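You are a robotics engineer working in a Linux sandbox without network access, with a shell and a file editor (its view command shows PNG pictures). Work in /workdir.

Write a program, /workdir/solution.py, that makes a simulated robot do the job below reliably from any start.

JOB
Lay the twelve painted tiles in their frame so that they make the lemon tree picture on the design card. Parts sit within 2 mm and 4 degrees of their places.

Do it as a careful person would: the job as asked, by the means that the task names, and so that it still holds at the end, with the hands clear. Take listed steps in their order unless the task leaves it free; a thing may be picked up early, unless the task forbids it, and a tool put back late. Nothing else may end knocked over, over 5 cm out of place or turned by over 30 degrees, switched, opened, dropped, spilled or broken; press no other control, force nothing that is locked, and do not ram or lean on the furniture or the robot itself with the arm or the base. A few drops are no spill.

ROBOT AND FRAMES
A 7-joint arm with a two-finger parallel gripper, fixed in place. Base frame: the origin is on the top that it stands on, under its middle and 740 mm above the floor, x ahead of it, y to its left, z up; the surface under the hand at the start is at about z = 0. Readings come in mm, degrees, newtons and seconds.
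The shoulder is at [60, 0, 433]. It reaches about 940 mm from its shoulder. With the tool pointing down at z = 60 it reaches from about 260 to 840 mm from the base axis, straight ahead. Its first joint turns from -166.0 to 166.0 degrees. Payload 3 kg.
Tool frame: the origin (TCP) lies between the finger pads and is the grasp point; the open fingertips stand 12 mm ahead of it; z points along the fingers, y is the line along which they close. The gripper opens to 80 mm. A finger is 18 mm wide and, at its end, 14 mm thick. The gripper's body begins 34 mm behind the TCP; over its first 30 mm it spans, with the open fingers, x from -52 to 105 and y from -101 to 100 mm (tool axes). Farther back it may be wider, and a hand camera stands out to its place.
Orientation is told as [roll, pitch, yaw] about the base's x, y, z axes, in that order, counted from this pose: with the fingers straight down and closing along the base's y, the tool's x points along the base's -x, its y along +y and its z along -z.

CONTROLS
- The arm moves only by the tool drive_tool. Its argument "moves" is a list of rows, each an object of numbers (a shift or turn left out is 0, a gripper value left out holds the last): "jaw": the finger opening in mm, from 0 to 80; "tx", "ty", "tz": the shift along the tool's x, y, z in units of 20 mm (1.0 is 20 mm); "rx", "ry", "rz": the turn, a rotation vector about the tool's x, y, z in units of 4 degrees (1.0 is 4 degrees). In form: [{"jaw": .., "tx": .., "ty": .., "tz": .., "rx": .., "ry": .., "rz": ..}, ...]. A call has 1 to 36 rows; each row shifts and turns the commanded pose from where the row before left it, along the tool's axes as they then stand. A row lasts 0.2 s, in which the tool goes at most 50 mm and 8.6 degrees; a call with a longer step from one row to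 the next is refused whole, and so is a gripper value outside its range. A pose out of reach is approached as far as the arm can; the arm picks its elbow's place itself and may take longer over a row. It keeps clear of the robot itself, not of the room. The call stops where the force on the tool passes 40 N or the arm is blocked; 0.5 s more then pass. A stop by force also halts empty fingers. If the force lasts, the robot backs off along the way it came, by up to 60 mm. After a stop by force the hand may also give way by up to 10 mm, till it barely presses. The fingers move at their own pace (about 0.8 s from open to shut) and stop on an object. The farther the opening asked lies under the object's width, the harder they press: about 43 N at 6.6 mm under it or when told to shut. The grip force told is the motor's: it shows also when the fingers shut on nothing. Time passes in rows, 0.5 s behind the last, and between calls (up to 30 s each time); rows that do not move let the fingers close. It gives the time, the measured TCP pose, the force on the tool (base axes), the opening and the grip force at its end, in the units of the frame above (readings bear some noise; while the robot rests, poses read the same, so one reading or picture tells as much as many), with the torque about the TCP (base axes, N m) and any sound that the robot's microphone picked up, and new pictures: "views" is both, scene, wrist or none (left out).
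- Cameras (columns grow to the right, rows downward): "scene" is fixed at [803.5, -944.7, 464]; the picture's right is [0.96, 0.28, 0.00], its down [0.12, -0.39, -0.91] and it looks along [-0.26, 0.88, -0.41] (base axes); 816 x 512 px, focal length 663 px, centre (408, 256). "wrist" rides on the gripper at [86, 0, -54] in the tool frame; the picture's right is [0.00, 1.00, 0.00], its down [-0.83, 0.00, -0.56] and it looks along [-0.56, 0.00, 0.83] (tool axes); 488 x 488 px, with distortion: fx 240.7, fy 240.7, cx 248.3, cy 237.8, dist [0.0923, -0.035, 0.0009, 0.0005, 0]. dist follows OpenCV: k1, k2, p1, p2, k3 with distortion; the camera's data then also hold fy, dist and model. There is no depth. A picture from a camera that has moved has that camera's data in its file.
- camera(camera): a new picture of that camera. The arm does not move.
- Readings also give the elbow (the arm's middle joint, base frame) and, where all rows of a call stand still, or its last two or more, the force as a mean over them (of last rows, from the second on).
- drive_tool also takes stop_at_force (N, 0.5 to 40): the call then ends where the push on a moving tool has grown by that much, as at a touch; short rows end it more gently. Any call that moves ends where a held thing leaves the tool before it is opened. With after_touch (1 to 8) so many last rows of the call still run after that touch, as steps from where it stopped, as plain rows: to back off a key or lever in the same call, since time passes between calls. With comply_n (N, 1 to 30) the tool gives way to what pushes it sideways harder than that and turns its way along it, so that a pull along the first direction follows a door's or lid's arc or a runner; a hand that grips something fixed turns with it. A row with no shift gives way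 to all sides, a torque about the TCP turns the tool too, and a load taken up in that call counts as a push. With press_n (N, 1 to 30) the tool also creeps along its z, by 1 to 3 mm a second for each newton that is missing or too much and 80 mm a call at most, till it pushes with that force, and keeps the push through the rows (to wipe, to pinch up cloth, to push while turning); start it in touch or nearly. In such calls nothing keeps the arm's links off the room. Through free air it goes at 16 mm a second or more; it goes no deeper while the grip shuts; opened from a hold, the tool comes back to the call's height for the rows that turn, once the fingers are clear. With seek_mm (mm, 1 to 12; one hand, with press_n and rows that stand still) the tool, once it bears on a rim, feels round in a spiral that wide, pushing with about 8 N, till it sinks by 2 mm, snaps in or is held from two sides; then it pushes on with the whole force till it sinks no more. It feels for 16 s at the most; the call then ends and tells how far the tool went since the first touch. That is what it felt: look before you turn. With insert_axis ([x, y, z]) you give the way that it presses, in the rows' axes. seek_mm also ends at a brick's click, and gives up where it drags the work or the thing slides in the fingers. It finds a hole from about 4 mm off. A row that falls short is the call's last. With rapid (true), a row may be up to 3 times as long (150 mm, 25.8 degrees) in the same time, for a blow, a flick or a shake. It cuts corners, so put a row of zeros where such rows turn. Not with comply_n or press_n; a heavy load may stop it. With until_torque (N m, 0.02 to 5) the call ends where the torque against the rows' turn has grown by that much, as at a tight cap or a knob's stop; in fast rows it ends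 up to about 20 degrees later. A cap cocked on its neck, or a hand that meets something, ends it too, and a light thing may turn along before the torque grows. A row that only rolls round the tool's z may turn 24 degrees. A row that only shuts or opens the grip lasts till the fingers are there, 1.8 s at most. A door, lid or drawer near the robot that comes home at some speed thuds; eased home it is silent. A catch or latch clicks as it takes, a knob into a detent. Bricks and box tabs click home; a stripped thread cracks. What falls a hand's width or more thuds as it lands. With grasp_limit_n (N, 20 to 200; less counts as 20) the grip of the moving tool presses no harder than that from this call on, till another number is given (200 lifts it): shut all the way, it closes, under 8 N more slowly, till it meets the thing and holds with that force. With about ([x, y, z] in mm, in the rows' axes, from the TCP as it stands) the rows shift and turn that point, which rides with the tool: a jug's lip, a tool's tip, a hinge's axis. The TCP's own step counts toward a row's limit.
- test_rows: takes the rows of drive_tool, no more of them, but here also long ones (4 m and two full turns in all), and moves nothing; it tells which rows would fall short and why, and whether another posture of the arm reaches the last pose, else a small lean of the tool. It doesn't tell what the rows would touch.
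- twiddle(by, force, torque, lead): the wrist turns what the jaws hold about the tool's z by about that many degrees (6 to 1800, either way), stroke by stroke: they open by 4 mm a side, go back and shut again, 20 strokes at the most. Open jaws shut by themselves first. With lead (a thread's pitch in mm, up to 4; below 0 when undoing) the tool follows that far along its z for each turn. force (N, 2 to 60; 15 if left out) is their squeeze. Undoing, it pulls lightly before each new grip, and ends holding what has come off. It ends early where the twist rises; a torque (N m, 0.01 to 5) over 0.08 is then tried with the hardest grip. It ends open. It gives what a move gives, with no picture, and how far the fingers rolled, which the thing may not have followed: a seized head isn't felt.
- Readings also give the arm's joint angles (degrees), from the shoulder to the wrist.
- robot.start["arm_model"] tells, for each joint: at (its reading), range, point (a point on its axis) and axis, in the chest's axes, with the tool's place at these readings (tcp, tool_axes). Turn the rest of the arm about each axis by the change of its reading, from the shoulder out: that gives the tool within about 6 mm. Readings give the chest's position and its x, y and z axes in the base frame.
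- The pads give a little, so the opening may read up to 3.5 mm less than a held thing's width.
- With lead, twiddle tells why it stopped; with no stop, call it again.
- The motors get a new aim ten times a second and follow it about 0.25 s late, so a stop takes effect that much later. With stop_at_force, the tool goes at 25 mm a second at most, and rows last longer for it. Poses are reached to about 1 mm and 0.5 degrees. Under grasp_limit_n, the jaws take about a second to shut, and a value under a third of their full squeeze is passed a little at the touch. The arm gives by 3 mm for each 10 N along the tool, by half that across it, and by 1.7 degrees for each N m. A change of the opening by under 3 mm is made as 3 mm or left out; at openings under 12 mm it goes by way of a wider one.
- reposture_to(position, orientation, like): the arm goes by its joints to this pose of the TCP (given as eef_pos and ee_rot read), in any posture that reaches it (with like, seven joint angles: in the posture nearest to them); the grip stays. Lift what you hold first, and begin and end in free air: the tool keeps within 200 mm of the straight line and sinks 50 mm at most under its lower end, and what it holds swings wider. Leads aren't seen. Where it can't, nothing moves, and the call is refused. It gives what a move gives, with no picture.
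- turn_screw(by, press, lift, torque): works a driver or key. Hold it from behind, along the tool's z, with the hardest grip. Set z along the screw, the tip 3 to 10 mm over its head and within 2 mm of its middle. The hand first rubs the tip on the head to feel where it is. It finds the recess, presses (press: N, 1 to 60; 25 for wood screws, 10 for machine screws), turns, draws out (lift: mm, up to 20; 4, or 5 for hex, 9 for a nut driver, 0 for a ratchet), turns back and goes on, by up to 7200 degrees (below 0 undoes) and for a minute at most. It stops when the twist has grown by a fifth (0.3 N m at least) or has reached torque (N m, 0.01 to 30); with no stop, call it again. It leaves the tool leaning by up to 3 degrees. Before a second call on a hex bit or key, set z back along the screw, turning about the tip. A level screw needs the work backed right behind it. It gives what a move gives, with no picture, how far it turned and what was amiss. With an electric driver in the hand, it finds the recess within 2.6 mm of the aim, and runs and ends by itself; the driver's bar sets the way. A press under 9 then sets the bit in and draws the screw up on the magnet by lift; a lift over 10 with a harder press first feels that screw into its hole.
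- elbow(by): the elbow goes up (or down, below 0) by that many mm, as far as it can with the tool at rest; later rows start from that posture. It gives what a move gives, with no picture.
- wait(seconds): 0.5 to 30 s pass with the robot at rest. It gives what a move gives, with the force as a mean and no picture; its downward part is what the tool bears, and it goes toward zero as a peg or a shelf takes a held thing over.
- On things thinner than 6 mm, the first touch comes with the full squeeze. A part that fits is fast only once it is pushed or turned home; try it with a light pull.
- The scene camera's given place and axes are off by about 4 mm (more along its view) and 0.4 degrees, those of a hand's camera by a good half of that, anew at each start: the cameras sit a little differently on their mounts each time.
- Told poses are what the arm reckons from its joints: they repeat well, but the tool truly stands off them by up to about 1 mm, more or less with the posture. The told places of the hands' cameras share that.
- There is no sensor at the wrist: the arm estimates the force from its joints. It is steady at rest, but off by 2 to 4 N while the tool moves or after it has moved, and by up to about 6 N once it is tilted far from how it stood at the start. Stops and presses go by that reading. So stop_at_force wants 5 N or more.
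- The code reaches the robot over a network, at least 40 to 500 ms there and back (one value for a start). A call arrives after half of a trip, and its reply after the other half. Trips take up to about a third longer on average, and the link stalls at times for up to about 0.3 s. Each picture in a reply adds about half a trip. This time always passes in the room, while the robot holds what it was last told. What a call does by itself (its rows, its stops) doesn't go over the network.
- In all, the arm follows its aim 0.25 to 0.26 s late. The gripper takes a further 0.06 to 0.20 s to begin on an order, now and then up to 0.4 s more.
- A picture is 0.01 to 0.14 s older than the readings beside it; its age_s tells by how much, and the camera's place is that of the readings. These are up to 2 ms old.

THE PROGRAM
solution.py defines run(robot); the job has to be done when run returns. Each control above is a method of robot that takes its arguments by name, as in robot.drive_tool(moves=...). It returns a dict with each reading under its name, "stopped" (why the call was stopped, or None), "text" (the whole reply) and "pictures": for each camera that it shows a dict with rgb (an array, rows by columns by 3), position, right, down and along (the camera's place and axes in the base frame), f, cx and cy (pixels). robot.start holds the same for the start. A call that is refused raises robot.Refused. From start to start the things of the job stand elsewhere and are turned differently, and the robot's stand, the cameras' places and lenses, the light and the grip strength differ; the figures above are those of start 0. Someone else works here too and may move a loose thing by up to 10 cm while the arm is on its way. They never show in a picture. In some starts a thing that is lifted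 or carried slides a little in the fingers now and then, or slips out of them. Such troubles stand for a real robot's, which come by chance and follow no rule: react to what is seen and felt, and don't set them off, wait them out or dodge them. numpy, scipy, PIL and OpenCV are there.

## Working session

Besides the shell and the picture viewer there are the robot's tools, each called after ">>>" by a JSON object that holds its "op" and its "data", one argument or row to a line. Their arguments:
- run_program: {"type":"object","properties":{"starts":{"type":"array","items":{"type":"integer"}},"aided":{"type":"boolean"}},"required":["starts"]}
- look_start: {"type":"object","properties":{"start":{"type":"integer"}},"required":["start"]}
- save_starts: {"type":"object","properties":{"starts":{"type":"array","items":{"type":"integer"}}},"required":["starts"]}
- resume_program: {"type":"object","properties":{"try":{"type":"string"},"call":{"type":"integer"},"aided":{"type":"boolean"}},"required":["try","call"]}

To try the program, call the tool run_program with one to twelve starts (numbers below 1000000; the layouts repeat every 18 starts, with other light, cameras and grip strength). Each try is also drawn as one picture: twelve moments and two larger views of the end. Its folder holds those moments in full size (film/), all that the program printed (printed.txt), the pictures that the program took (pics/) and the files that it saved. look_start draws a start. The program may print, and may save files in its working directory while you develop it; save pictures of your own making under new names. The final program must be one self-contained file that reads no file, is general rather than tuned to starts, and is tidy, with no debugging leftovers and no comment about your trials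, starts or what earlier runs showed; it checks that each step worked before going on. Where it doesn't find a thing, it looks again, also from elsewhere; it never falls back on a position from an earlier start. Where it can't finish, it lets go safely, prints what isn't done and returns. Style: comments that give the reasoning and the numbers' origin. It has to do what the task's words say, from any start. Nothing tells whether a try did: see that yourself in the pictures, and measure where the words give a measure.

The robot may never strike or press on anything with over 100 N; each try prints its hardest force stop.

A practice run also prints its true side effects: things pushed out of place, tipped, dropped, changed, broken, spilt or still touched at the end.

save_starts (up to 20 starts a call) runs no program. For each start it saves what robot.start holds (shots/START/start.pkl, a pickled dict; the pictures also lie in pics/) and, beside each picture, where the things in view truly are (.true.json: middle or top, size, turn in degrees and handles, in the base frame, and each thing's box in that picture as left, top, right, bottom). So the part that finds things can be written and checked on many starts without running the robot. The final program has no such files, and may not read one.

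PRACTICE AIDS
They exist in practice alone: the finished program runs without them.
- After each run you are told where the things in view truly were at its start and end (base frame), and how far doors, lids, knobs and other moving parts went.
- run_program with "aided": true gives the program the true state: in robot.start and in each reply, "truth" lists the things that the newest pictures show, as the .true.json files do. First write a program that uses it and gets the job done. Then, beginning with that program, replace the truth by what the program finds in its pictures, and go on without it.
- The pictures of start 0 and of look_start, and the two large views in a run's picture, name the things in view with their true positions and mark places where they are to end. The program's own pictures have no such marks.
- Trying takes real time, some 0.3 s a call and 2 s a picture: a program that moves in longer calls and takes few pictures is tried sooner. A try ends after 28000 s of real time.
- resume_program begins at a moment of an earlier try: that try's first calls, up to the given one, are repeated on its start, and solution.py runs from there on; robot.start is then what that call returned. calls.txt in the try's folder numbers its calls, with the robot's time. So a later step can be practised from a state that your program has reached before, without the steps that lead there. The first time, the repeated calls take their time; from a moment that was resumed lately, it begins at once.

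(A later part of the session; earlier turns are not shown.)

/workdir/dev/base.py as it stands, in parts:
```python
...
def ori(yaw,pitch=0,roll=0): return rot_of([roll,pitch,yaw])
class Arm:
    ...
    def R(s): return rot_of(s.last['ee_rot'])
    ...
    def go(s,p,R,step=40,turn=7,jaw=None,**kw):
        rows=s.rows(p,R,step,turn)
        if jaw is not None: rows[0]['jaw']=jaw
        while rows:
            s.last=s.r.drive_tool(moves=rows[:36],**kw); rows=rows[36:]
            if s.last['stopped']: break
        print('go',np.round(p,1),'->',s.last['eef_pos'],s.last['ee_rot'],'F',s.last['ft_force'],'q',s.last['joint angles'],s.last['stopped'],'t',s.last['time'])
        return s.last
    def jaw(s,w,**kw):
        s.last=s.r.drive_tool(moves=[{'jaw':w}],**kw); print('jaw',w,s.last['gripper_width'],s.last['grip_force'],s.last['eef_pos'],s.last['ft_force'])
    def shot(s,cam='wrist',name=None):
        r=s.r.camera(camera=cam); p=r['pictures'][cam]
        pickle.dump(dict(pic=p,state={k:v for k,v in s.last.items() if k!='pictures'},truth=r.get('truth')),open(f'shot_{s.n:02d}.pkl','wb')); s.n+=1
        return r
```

View /workdir/dev/t.png

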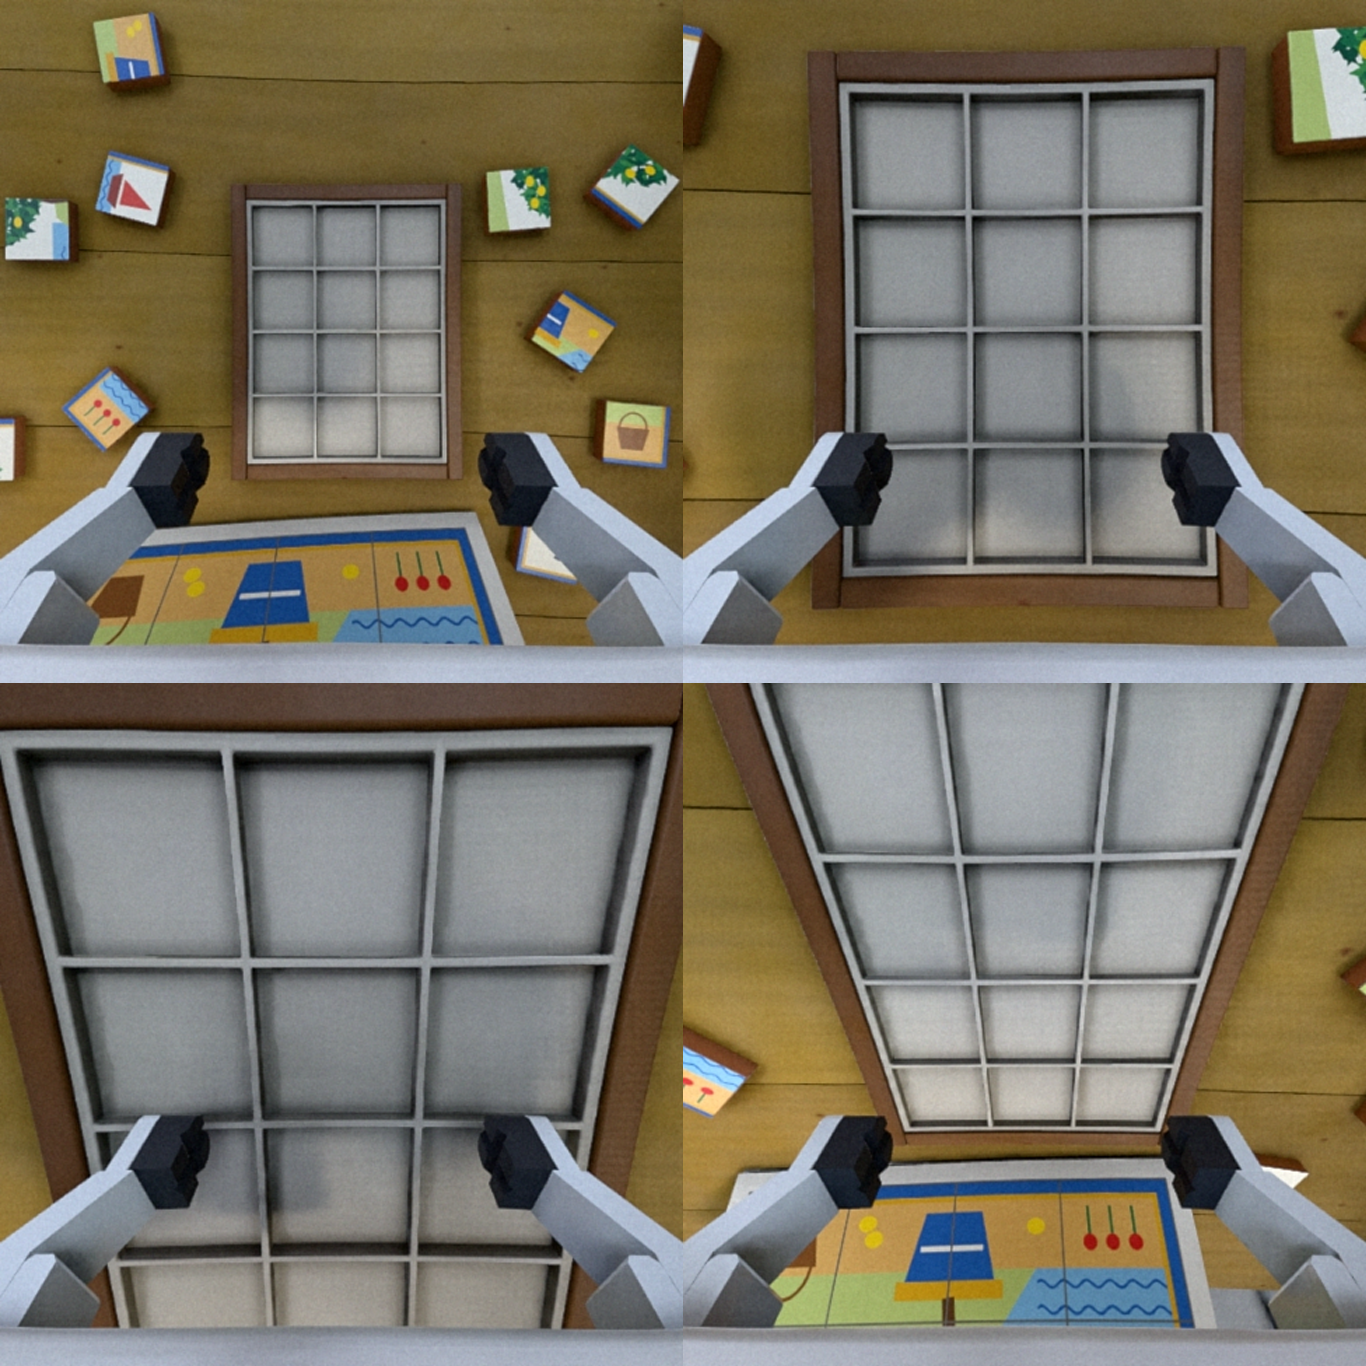

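View /workdir/dev/t2.png

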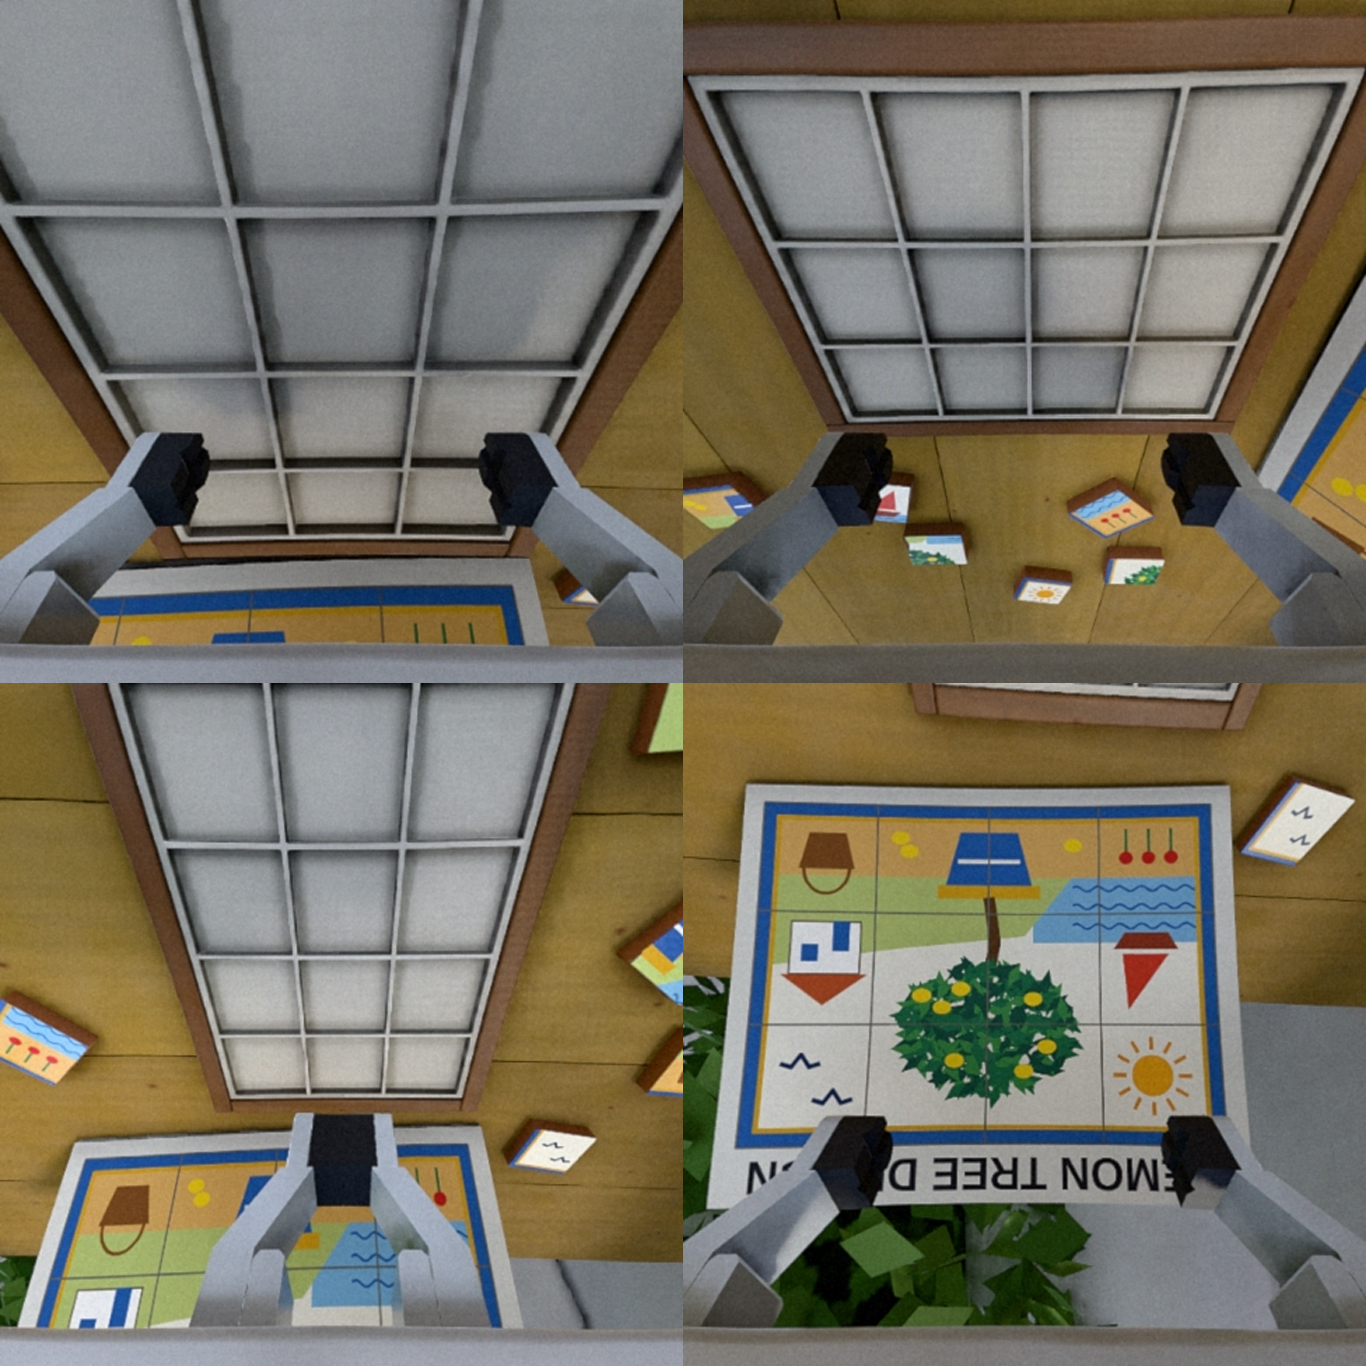

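```bash
cd /workdir; cat > dev/meas.py <<'E'
import pickle, numpy as np, cv2
from scipy.optimize import least_squares
def proj(p,P):
    d=np.asarray(P,float)-p['position']; z=d@p['along']
    x=(d@p['right'])/z; y=(d@p['down'])/z
    if 'dist' in p:
        k1,k2,p1,p2,k3=p['dist']; r=x*x+y*y; g=1+r*(k1+r*(k2+r*k3))
        x,y=x*g+2*p1*x*y+p2*(r+2*x*x),y*g+p1*(r+2*y*y)+2*p2*x*y
    return np.stack([p['cx']+p['f']*x,p['cy']+p.get('fy',p['f'])*y],-1)
if __name__=='__main__':
    p=pickle.load(open('runs/003_start0/shot_01.pkl','rb'))['pic']
    a=np.radians(46); u=np.array([np.cos(a),np.sin(a),0]); v=np.array([-u[1],u[0],0])
    X,Y=np.meshgrid(np.arange(-145,145,.25),np.arange(-115,115,.25))
    P=np.array([534,-112,18])+X[...,None]*u-Y[...,None]*v
    m=proj(p,P).astype(np.float32)
    o=cv2.remap(p['rgb'],m[...,0],m[...,1],cv2.INTER_CUBIC)
    cv2.imwrite('dev/t.png',o[:,:,::-1])
    g=o.astype(float).mean(2)
    pr=g[(np.abs(Y[:,0])<20)].mean(0)
    for c in (-116,-58,0,58,116):
        i=np.abs(X[0]-c)<=7; print(c,np.round(pr[i][::2]).astype(int))
    pr=g[:,(np.abs(X[0]+29)<20)].mean(1)
    for c in (-87,-29,29,87):
        i=np.abs(Y[:,0]-c)<=7; print(c,np.round(pr[i][::2]).astype(int))
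    s=pickle.load(open('runs/003_start0/shot_04.pkl','rb'))['pic']['rgb']
    a1=pickle.load(open('runs/003_start0/shot_03.pkl','rb'))['pic']['rgb']
    z=cv2.resize(a1[290:400,70:180],None,fx=5,fy=5,interpolation=cv2.INTER_CUBIC); z=(255*(z/255.)**.5).astype(np.uint8)
    z2=cv2.resize(s[60:335,330:605],None,fx=2,fy=2,interpolation=cv2.INTER_CUBIC)
    s=pickle.load(open('runs/003_start0/shot_07.pkl','rb'))['pic']['rgb']
    z3=cv2.resize(s[60:335,300:575],None,fx=2,fy=2,interpolation=cv2.INTER_CUBIC)
    cv2.imwrite('dev/t2.png',np.hstack([z,z2,z3])[:,:,::-1])
E
python3 dev/meas.py
```

```text
-116 [ 17  33  85 132 138 140 140 144 148 143 113  73  46  38  35  33  29  24
  24  41  65  79  85  89  93 100 110 119 125]
-58 [129 126 124 123 121 120 124 139 150 152 150 132  94  55  37  34  48  64
  80  91  96 100 103 107 112 118 124 128 129]
0 [123 120 118 116 116 115 113 111 120 132 135 138 137 119  68  51  65  75
  81  87  92  98 105 111 115 120 123 126 127]
58 [104  98  95  93  87  79  74  71  71  77 101 121 128 131 130 112  83  78
  80  83  82  84  90  95 100 104 107 112 116]
116 [131 128 126 123 100  72  57  57  61  63  65  76 106 139 154 154 150 147
 148 147 117  66  31  37  49  63  72  78  80]
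-87 [ 73  72  71  70  70  68  60  49  35  31  56 110 148 151 149 150 155 157
 146 113  74  53  52  50  46  53  81 101 112]
-29 [150 150 149 145 142 139 134 128 122 116 113 111 108 104 102 115 137 154
 156 156 143 114  82  78 101 107 110 111 114]
29 [142 141 138 134 127 120 113 106 101  96  92  88  84  83  71  53  48  81
 124 145 148 144 132 112 100  99 102 104 109]
87 [130 125 120 116 112 108 104 101 100  99  99  96  83  60  39  31  30  36
  60 104 137 143 139 137 138 139 136  98  45]
```

View /workdir/dev/t2.png

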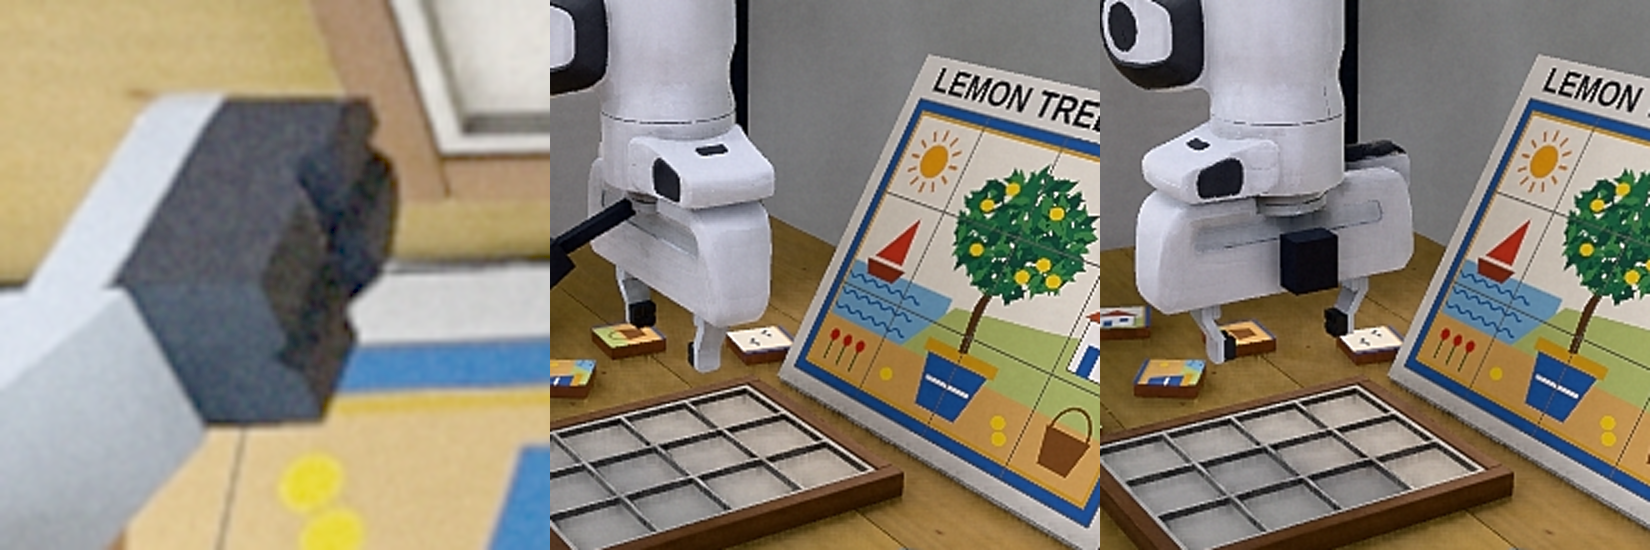

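View /workdir/runs/003_start0/film.png

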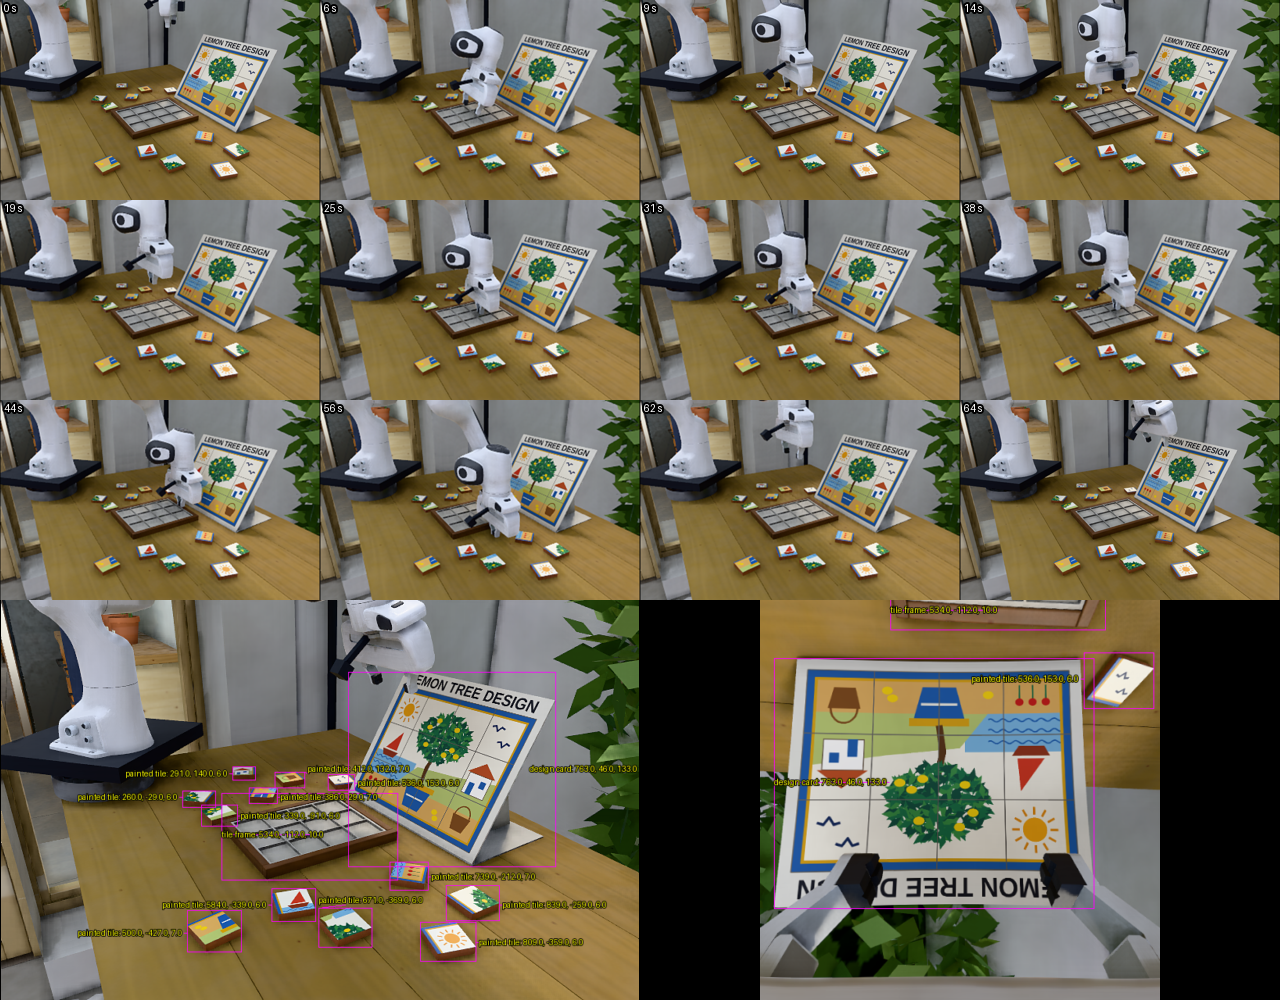

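```bash
cd /workdir; cat dev/base.py > solution.py; cat >> solution.py <<'E'
def run(robot):
    a=Arm(robot); things=robot.start['truth']
    f=things[0]; c=np.array(f['centre']); y=f['yaw']
    u=np.array([np.cos(np.radians(y)),np.sin(np.radians(y)),0]); v=np.array([-u[1],u[0],0])
    def fine(p,R,n=4):
        for i in range(n): a.go(p,R)
    fine([386,29,60],ori(12),5)
    print('zero rows')
    for i in range(3):
        a.last=robot.drive_tool(moves=[{'tx':0}]); print(a.last['eef_pos'],a.last['ee_rot'])
    print('small steps')
    for i in range(6):
        a.last=robot.drive_tool(moves=[{'ty':0.015}]); print(a.last['eef_pos'],a.last['ee_rot'])
    for i in range(6):
        a.last=robot.drive_tool(moves=[{'tx':0.015}]); print(a.last['eef_pos'],a.last['ee_rot'])
    for i in range(4):
        a.last=robot.drive_tool(moves=[{'rz':0.05}]); print(a.last['eef_pos'],a.last['ee_rot'])
    a.last=robot.wait(seconds=2); print(a.last['eef_pos'],a.last['ee_rot'])
    k=0
    for (x,yy,yaw,depth,i,j) in [(386,29,12,5,-29,0),(412,132,41,3,-87,0),(339,-91,50,4,-29,58)]:
        a.go([x,yy,80],ori(yaw),jaw=70); a.shot()
        fine([x,yy,40],ori(yaw),2)
        a.go([x,yy,13+12-depth],ori(yaw),step=5)
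        a.jaw(0); a.shot()
        a.go([x,yy,70],ori(yaw),step=20); a.shot(); print(a.last['gripper_width'])
        q=c+u*i+v*j
        a.go([q[0],q[1],70],ori(46)); r=a.shot(); a.shot('scene'); print(a.last['gripper_width'],[t for t in r['truth'] if t['centre'][2]>20])
        fine([q[0],q[1],50],ori(46),3); a.shot()
        a.go([q[0],q[1],30],ori(46),step=2,stop_at_force=6); a.shot()
        a.jaw(62); r=a.shot()
        a.go([q[0],q[1],80],ori(46)); r=a.shot(); print([t for t in r['truth'] if t['centre'][2]>8])
E
```

```text
(no output)
```

>>> {"op": "run_program", "data": {
  "starts": [0],
  "aided": true
}}

```text
start 0: the program ran to its end; ended at 96 s after 91 calls; force stops 0; side effects: none; picture: runs/004_start0/film.png
truly, at the start (base frame, mm): tile frame middle [534.0, -112.0, 10.0], turned 46.0 degrees; painted tile middle [809.0, -359.0, 6.0], turned 31.0 degrees; painted tile middle [260.0, -29.0, 6.0], turned -82.0 degrees; painted tile middle [839.0, -259.0, 6.0], turned 136.0 degrees; painted tile middle [536.0, 153.0, 6.0], turned -55.0 degrees; painted tile middle [584.0, -339.0, 6.0], turned 32.0 degrees; painted tile middle [671.0, -369.0, 6.0], turned -134.0 degrees; painted tile middle [339.0, -91.0, 6.0], turned 50.0 degrees; painted tile middle [291.0, 140.0, 6.0], turned 22.0 degrees; painted tile middle [739.0, -212.0, 7.0], turned 89.0 degrees; painted tile middle [386.0, 29.0, 7.0], turned -78.0 degrees; painted tile middle [500.0, -427.0, 7.0], turned -124.0 degrees; painted tile middle [412.0, 132.0, 7.0], turned 131.0 degrees; design card middle [763.0, 46.0, 133.0], turned -41.0 degrees
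truly, at the end (base frame, mm): tile frame middle [534.0, -112.0, 10.0], turned 46.0 degrees; painted tile middle [809.0, -359.0, 6.0], turned 31.0 degrees; painted tile middle [260.0, -29.0, 6.0], turned -82.0 degrees; painted tile middle [839.0, -259.0, 6.0], turned 136.0 degrees; painted tile middle [536.0, 153.0, 6.0], turned -55.0 degrees; painted tile middle [584.0, -339.0, 6.0], turned 32.0 degrees; painted tile middle [671.0, -369.0, 6.0], turned -134.0 degrees; painted tile middle [472.0, -93.0, 18.0], turned 47.0 degrees; painted tile middle [291.0, 140.0, 6.0], turned 22.0 degrees; painted tile middle [739.0, -212.0, 7.0], turned 89.0 degrees; painted tile middle [515.0, -134.0, 19.0], turned -44.0 degrees; painted tile middle [500.0, -427.0, 7.0], turned -124.0 degrees; painted tile middle [474.0, -175.0, 19.0], turned 136.0 degrees; design card middle [763.0, 46.0, 133.0], turned -41.0 degrees
339.1, -91.6, 40.2] [0.3, -0.1, 49.9] F [-1.1, 0.2, 1.1] q [-7.6, 38.2, -16.0, 160.7, -30.4, -20.1, -41.4] None t 78.4
go [339 -91  21] -> [339.3, -91.2, 20.6] [-0.1, 0.2, 49.9] F [0.8, -1.7, 0.5] q [-5.8, 43.2, -16.2, 158.6, -28.4, -23.2, -41.3] None t 80.0
jaw 0 52.8 43.1 [339.2, -91.1, 20.7] [-0.8, -0.5, 1.6]
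go [339 -91  70] -> [338.1, -91.1, 69.7] [0.0, 0.3, 50.2] F [0.5, 0.5, -0.3] q [-7.4, 30.5, -17.0, 164.3, -31.7, -15.9, -41.7] None t 83.7
52.8
go [472.1 -92.6  70. ] -> [473.0, -93.0, 71.3] [0.3, -0.2, 45.6] F [0.2, -0.6, -0.4] q [-22.9, 32.2, 4.2, 144.4, -28.3, 4.1, -36.6] None t 85.7
52.8 [{'name': 'painted tile', 'centre': [473.0, -93.0, 57.0], 'size': [54.0, 54.0, 13.0], 'yaw': 46.0, 'tilt': 1, 'foot_top_z': [50.0, 64.0]}, {'name': 'design card', 'centre': [763.0, 46.0, 133.0], 'size': [360.0, 193.0, 265.0], 'yaw': -41.0, 'tilt': 0, 'foot_top_z': [0.0, 265.0]}]
go [472.1 -92.6  50. ] -> [471.4, -93.3, 49.7] [-0.3, 0.0, 46.1] F [-0.4, 0.2, 0.9] q [-19.1, 36.2, 0.5, 142.8, -29.4, 0.8, -35.4] None t 87.4
go [472.1 -92.6  50. ] -> [472.8, -91.7, 49.7] [-0.3, 0.0, 46.1] F [-0.5, -0.7, 0.1] q [-18.9, 36.3, 0.6, 142.7, -29.4, 0.9, -35.2] None t 88.4
go [472.1 -92.6  50. ] -> [472.2, -93.1, 50.5] [0.2, -0.3, 46.1] F [0.7, -0.7, -0.5] q [-20.6, 36.2, 1.7, 142.7, -29.3, 1.4, -36.0] None t 89.3
go [472.1 -92.6  30. ] -> [472.1, -93.3, 37.3] [0.0, -0.3, 46.1] F [0.2, 0.2, 0.4] q [-18.8, 38.7, 0.1, 141.5, -29.4, -0.4, -35.4] stopped in row 9: the force on the tool changed by as much as was asked; the commanded pose now lies on the row's line, as far along as the tool got t 92.2
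jaw 62 61.9 0.0 [471.9, -93.1, 37.5] [0.1, -0.2, 1.1]
go [472.1 -92.6  80. ] -> [471.9, -91.9, 79.8] [-0.1, -0.1, 45.9] F [0.2, 0.8, 1.3] q [-22.9, 30.5, 4.4, 145.3, -28.5, 4.7, -36.6] None t 95.3
[{'name': 'tile frame', 'centre': [534.0, -112.0, 10.0], 'size': [266.0, 208.0, 20.0], 'yaw': 46.0, 'tilt': 0, 'foot_top_z': [0.0, 20.0]}, {'name': 'painted tile', 'centre': [472.0, -93.0, 18.0], 'size': [54.0, 54.0, 13.0], 'yaw': 47.0, 'tilt': 0, 'foot_top_z': [12.0, 25.0]}, {'name': 'painted tile', 'centre': [515.0, -134.0, 19.0], 'size': [54.0, 54.0, 13.0], 'yaw': -44.0, 'tilt': 0, 'foot_top_z': [12.0, 25.0]}, {'name': 'painted tile', 'centre': [474.0, -175.0, 19.0], 'size': [54.0, 54.0, 13.0], 'yaw': 136.0, 'tilt': 0, 'foot_top_z': [12.0, 25.0]}, {'name': 'design card', 'centre': [763.0, 46.0, 133.0], 'size': [360.0, 193.0, 265.0], 'yaw': -41.0, 'tilt': 0, 'foot_top_z': [0.0, 265.0]}]
```

```bash
cd /workdir; sed -e 's/ q \[[^]]*\]//; s/stopped in row.*got/STOP/' runs/004_start0/printed.txt | cut -c1-170 | head -64; cat > dev/sheet.py <<'E'
import sys,pickle,numpy as np,cv2
d=sys.argv[1]; ids=[int(x) for x in sys.argv[2].split(',')]; cols=int(sys.argv[3]); sc=float(sys.argv[4]) if len(sys.argv)>4 else 1
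ims=[]
for i in ids:
    im=pickle.load(open(f'{d}/shot_{i:02d}.pkl','rb'))['pic']['rgb'][:,:,::-1]
    im=cv2.resize(im,(int(488*sc),int(488*sc)),interpolation=cv2.INTER_CUBIC if sc>1 else cv2.INTER_AREA); cv2.putText(im,str(i),(5,20),0,.7,(0,0,255),2); ims.append(im)
while len(ims)%cols: ims.append(ims[0]*0)
cv2.imwrite('dev/t.png',np.vstack([np.hstack(ims[i:i+cols]) for i in range(0,len(ims),cols)]))
E
python3 dev/sheet.py runs/004_start0 9,10,12,14,15,17,23,24,26 3
```

```text
go [386  29  60] -> [385.7, 29.0, 59.3] [0.3, 0.1, 11.7] F [0.8, -0.7, 1.0] None t 2.3
go [386  29  60] -> [386.7, 29.7, 60.6] [-0.2, 0.0, 12.1] F [0.2, -0.6, 1.9] None t 3.3
go [386  29  60] -> [386.0, 28.4, 59.5] [-0.3, 0.0, 12.1] F [0.5, -0.1, 1.4] None t 4.2
go [386  29  60] -> [385.9, 29.1, 60.4] [0.2, 0.1, 12.1] F [-0.2, 0.3, 2.5] None t 5.2
go [386  29  60] -> [386.0, 29.0, 59.7] [0.2, 0.1, 12.1] F [-1.1, -0.3, 1.5] None t 6.1
zero rows
[386.0, 29.0, 59.8] [0.2, 0.1, 12.1]
[386.0, 29.0, 59.8] [0.2, 0.1, 12.1]
[386.0, 29.0, 59.8] [0.2, 0.1, 12.1]
small steps
[386.0, 29.0, 59.8] [0.2, 0.1, 12.1]
[386.0, 29.0, 59.8] [0.2, 0.1, 12.1]
[385.6, 30.2, 59.9] [0.2, 0.1, 12.1]
[385.6, 30.2, 59.9] [0.2, 0.1, 12.1]
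[385.6, 30.2, 59.9] [0.2, 0.1, 12.1]
[385.6, 31.1, 59.9] [0.2, 0.1, 12.1]
[385.6, 31.1, 59.9] [0.2, 0.1, 12.1]
[385.6, 31.1, 59.9] [0.2, 0.1, 12.1]
[384.6, 30.8, 59.9] [0.2, 0.1, 12.1]
[384.6, 30.8, 59.9] [0.2, 0.1, 12.1]
[384.6, 30.8, 59.9] [0.2, 0.1, 12.1]
[383.7, 30.5, 59.9] [0.2, 0.1, 12.1]
[383.6, 30.4, 60.0] [0.3, -0.5, 11.6]
[383.6, 30.4, 59.9] [0.3, -0.4, 11.6]
[383.6, 30.4, 59.9] [0.3, -0.4, 11.6]
[383.6, 30.4, 59.9] [0.3, -0.4, 11.1]
[383.6, 30.4, 59.9] [0.3, -0.4, 11.1]
go [386  29  80] -> [385.6, 28.9, 80.3] [-0.2, -0.1, 12.2] F [-0.2, -0.4, -0.2] None t 28.8
go [386  29  40] -> [386.1, 29.3, 39.2] [-0.2, 0.2, 11.7] F [-0.8, -0.7, 1.4] None t 30.4
go [386  29  40] -> [386.8, 29.0, 40.1] [0.3, 0.2, 12.2] F [-0.1, -0.3, 0.8] None t 31.3
go [386  29  20] -> [385.5, 29.0, 20.6] [-0.2, -0.2, 11.8] F [-0.3, 0.8, 0.6] None t 33.1
jaw 0 52.8 42.9 [385.2, 29.2, 20.5] [0.8, 1.2, 1.0]
go [386  29  70] -> [385.5, 28.5, 70.2] [-0.2, -0.1, 12.0] F [0.0, -0.1, -1.3] None t 36.7
52.8
go [ 513.9 -132.9   70. ] -> [514.6, -133.0, 68.5] [0.4, 0.0, 46.0] F [0.0, 0.9, -1.1] None t 39.1
52.8 [{'name': 'painted tile', 'centre': [515.0, -132.0, 55.0], 'size': [54.0, 54.0, 13.0], 'yaw': -44.0, 'tilt': 1, 'foot_top_z': [48.0, 62.0]}, {'name': 'design card', 
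go [ 513.9 -132.9   50. ] -> [513.9, -132.6, 50.4] [-0.3, -0.1, 45.9] F [0.1, -0.4, 0.7] None t 40.9
go [ 513.9 -132.9   50. ] -> [513.8, -132.6, 49.7] [0.0, 0.3, 45.9] F [0.0, -0.4, 0.2] None t 41.8
go [ 513.9 -132.9   50. ] -> [514.1, -133.4, 50.2] [0.2, -0.3, 46.3] F [0.6, -0.3, -1.1] None t 42.9
go [ 513.9 -132.9   30. ] -> [513.6, -133.3, 36.6] [0.1, 0.0, 45.9] F [-0.2, 0.1, -0.7] STOP t 45.8
jaw 62 61.9 0.1 [513.7, -133.4, 36.6] [0.0, 0.1, -0.1]
go [ 513.9 -132.9   80. ] -> [514.1, -133.1, 80.8] [0.0, -0.1, 45.9] F [-0.3, -0.4, -0.7] None t 49.1
[{'name': 'tile frame', 'centre': [534.0, -112.0, 10.0], 'size': [266.0, 208.0, 20.0], 'yaw': 46.0, 'tilt': 0, 'foot_top_z': [0.0, 20.0]}, {'name': 'painted tile', 'centr
go [412 132  80] -> [412.4, 131.5, 79.0] [-0.3, 0.0, 41.1] F [-0.5, -0.7, 1.3] None t 52.6
go [412 132  40] -> [410.9, 132.9, 40.2] [0.3, 0.1, 41.1] F [-1.8, 0.1, 0.9] None t 54.7
go [412 132  40] -> [411.7, 131.9, 40.1] [0.3, 0.2, 41.1] F [-0.2, -0.6, 1.0] None t 55.6
go [412 132  22] -> [412.0, 132.1, 21.6] [-0.4, -0.1, 41.1] F [-0.3, -0.7, 0.6] None t 57.4
jaw 0 52.8 43.0 [411.9, 132.1, 21.7] [-0.4, -0.7, 0.7]
go [412 132  70] -> [412.6, 132.1, 70.8] [-0.1, -0.1, 40.7] F [0.8, -0.4, -1.3] None t 61.0
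52.8
go [ 473.6 -174.6   70. ] -> [473.8, -175.1, 68.5] [0.3, 0.1, 45.8] F [0.1, -0.9, 0.0] None t 63.8
52.8 [{'name': 'painted tile', 'centre': [473.0, -175.0, 54.0], 'size': [54.0, 54.0, 13.0], 'yaw': 136.0, 'tilt': 1, 'foot_top_z': [47.0, 61.0]}, {'name': 'design card', 
go [ 473.6 -174.6   50. ] -> [473.9, -174.4, 50.4] [-0.3, -0.1, 46.3] F [-0.4, -1.0, -0.2] None t 65.5
go [ 473.6 -174.6   50. ] -> [472.6, -174.9, 49.8] [0.1, 0.0, 46.0] F [-1.1, 0.4, -0.6] None t 66.5
go [ 473.6 -174.6   50. ] -> [474.3, -174.6, 50.4] [0.1, 0.0, 46.0] F [0.0, 0.0, -0.3] None t 67.4
go [ 473.6 -174.6   30. ] -> [474.8, -174.8, 33.8] [0.0, 0.0, 46.1] F [-0.7, -1.3, 1.4] STOP t 70.9
jaw 62 61.9 0.2 [474.3, -173.8, 33.7] [-0.8, -0.8, 0.6]
go [ 473.6 -174.6   80. ] -> [472.7, -175.1, 79.8] [0.0, 0.0, 46.0] F [0.2, -0.7, -0.1] None t 74.0
[{'name': 'tile frame', 'centre': [534.0, -112.0, 10.0], 'size': [266.0, 208.0, 20.0], 'yaw': 46.0, 'tilt': 0, 'foot_top_z': [0.0, 20.0]}, {'name': 'painted tile', 'centr
go [339 -91  80] -> [339.7, -91.0, 80.3] [-0.5, -0.1, 49.9] F [1.1, -0.9, 0.2] None t 75.9
go [339 -91  40] -> [339.0, -89.9, 39.7] [0.3, -0.1, 49.9] F [-0.2, -0.5, 0.2] None t 77.4
go [339 -91  40] -> [339.1, -91.6, 40.2] [0.3, -0.1, 49.9] F [-1.1, 0.2, 1.1] None t 78.4
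go [339 -91  21] -> [339.3, -91.2, 20.6] [-0.1, 0.2, 49.9] F [0.8, -1.7, 0.5] None t 80.0
jaw 0 52.8 43.1 [339.2, -91.1, 20.7] [-0.8, -0.5, 1.6]
```

View /workdir/dev/t.png

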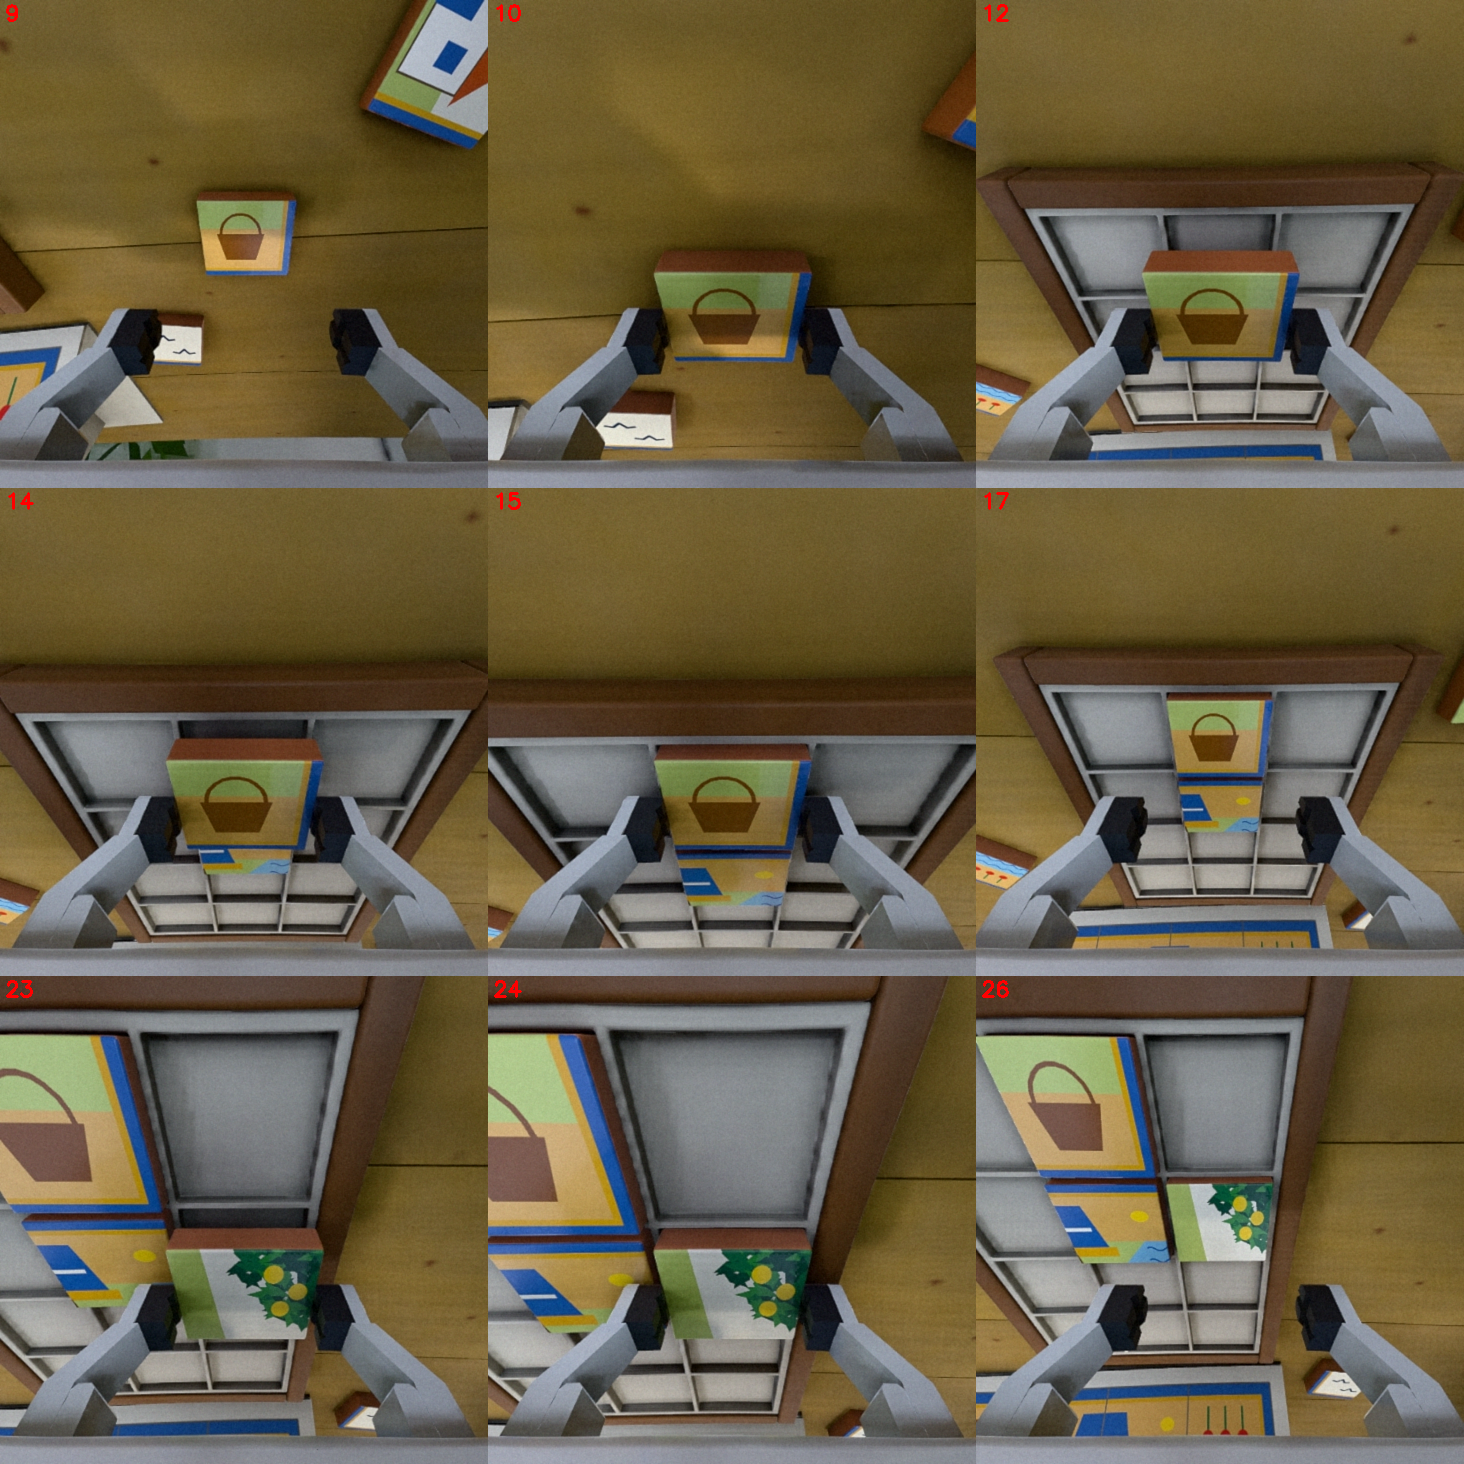

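```bash
cd /workdir; cat dev/base.py > solution.py; cat >> solution.py <<'E'
def run(robot):
    a=Arm(robot); things=robot.start['truth']
    rng=np.random.default_rng(0)
    a.go([480,-250,120],ori(0))
    # open-loop accumulation
    cmd=np.zeros(3); p0=a.p; R=ori(0)
    def step(d,n=1,tag=''):
        nonlocal cmd
        t=R.T@np.array(d)/20/n
        a.last=robot.drive_tool(moves=[dict(tx=float(t[0]),ty=float(t[1]),tz=float(t[2]))]*n); cmd=cmd+d
        print(tag,np.round(d,1),'err',np.round(a.p-p0-cmd,1),a.last['ee_rot'])
    for d in [(20,0,0),(-20,0,0),(0,20,0),(0,-20,0),(0,0,20),(0,0,-20),(0,0,-10),(0,0,-10),(0,0,-3),(0,0,-3),(0,0,-3),(0,0,-3),(0,0,-1),(0,0,-1),(0,0,-1),(1,0,0),(1,0,0),(-1,0,0),(-1,0,0),(0,1,0),(0,-1,0),(2,0,0),(-2,0,0),(0,2,0),(0,-2,0)]: step(np.array(d,float))
    for d in [(0,0,10),(0,0,-10),(0,0,10),(0,0,-10),(0,0,10),(0,0,-10)]: step(np.array(d,float),10,'slow')
    # hand outline
    a.go([690,-420,230],ori(15)); a.shot('scene')
    a.go([690,-420,230],ori(-75)); a.shot('scene')
    a.go([690,-420,230],ori(105)); a.shot('scene')
    # far drag
    a.jaw(0)
    c=np.array([809,-359.]); b=np.degrees(np.arctan2(c[1],c[0]-60)); e=np.array([np.cos(np.radians(b)),np.sin(np.radians(b))])
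    a.go([*(c-150*e),120],ori(b+90)); a.go([*(c-150*e),120],ori(b+180))
    for tilt in (0,15,25,35,45):
        for back in (0,10,20,30):
            rows=a.rows([*(c-back*e),22],ori(b+180,tilt),40,7)
            print(tilt,back,robot.test_rows(moves=rows)['text'][:200].replace('\n',' | '))
    Rt=ori(b+180,35)
    a.go([*(c-100*e),70],Rt); a.shot(); a.shot('scene')
    a.go([*(c-22*e),45],Rt); a.shot()
    a.go([*(c-22*e),15],Rt,step=2,stop_at_force=6); a.shot(); a.shot('scene')
    z=a.p[2]-2.5
    a.go([*(c-22*e),z],Rt)
    a.go([*(c-122*e),z],Rt,step=8); r=a.shot(); print([t for t in r['truth'] if t['centre'][1]<-250])
    a.go([*(c-122*e),80],Rt)
    # near drag, hand upright
    c=np.array([339,-91.])
    a.go([450,-150,120],ori(60))
    a.go([*c,50],ori(-18))
    a.go([*c,15],ori(-18),step=2,stop_at_force=6); z=a.p[2]-2
    a.go([*c,z],ori(-18))
    a.go([c[0],c[1]-80,z],ori(-18),step=8); r=a.shot(); print([t for t in r['truth'] if t['centre'][0]<380])
    a.go([c[0],c[1]-80,80],ori(-18))
E
```

```text
(no output)
```

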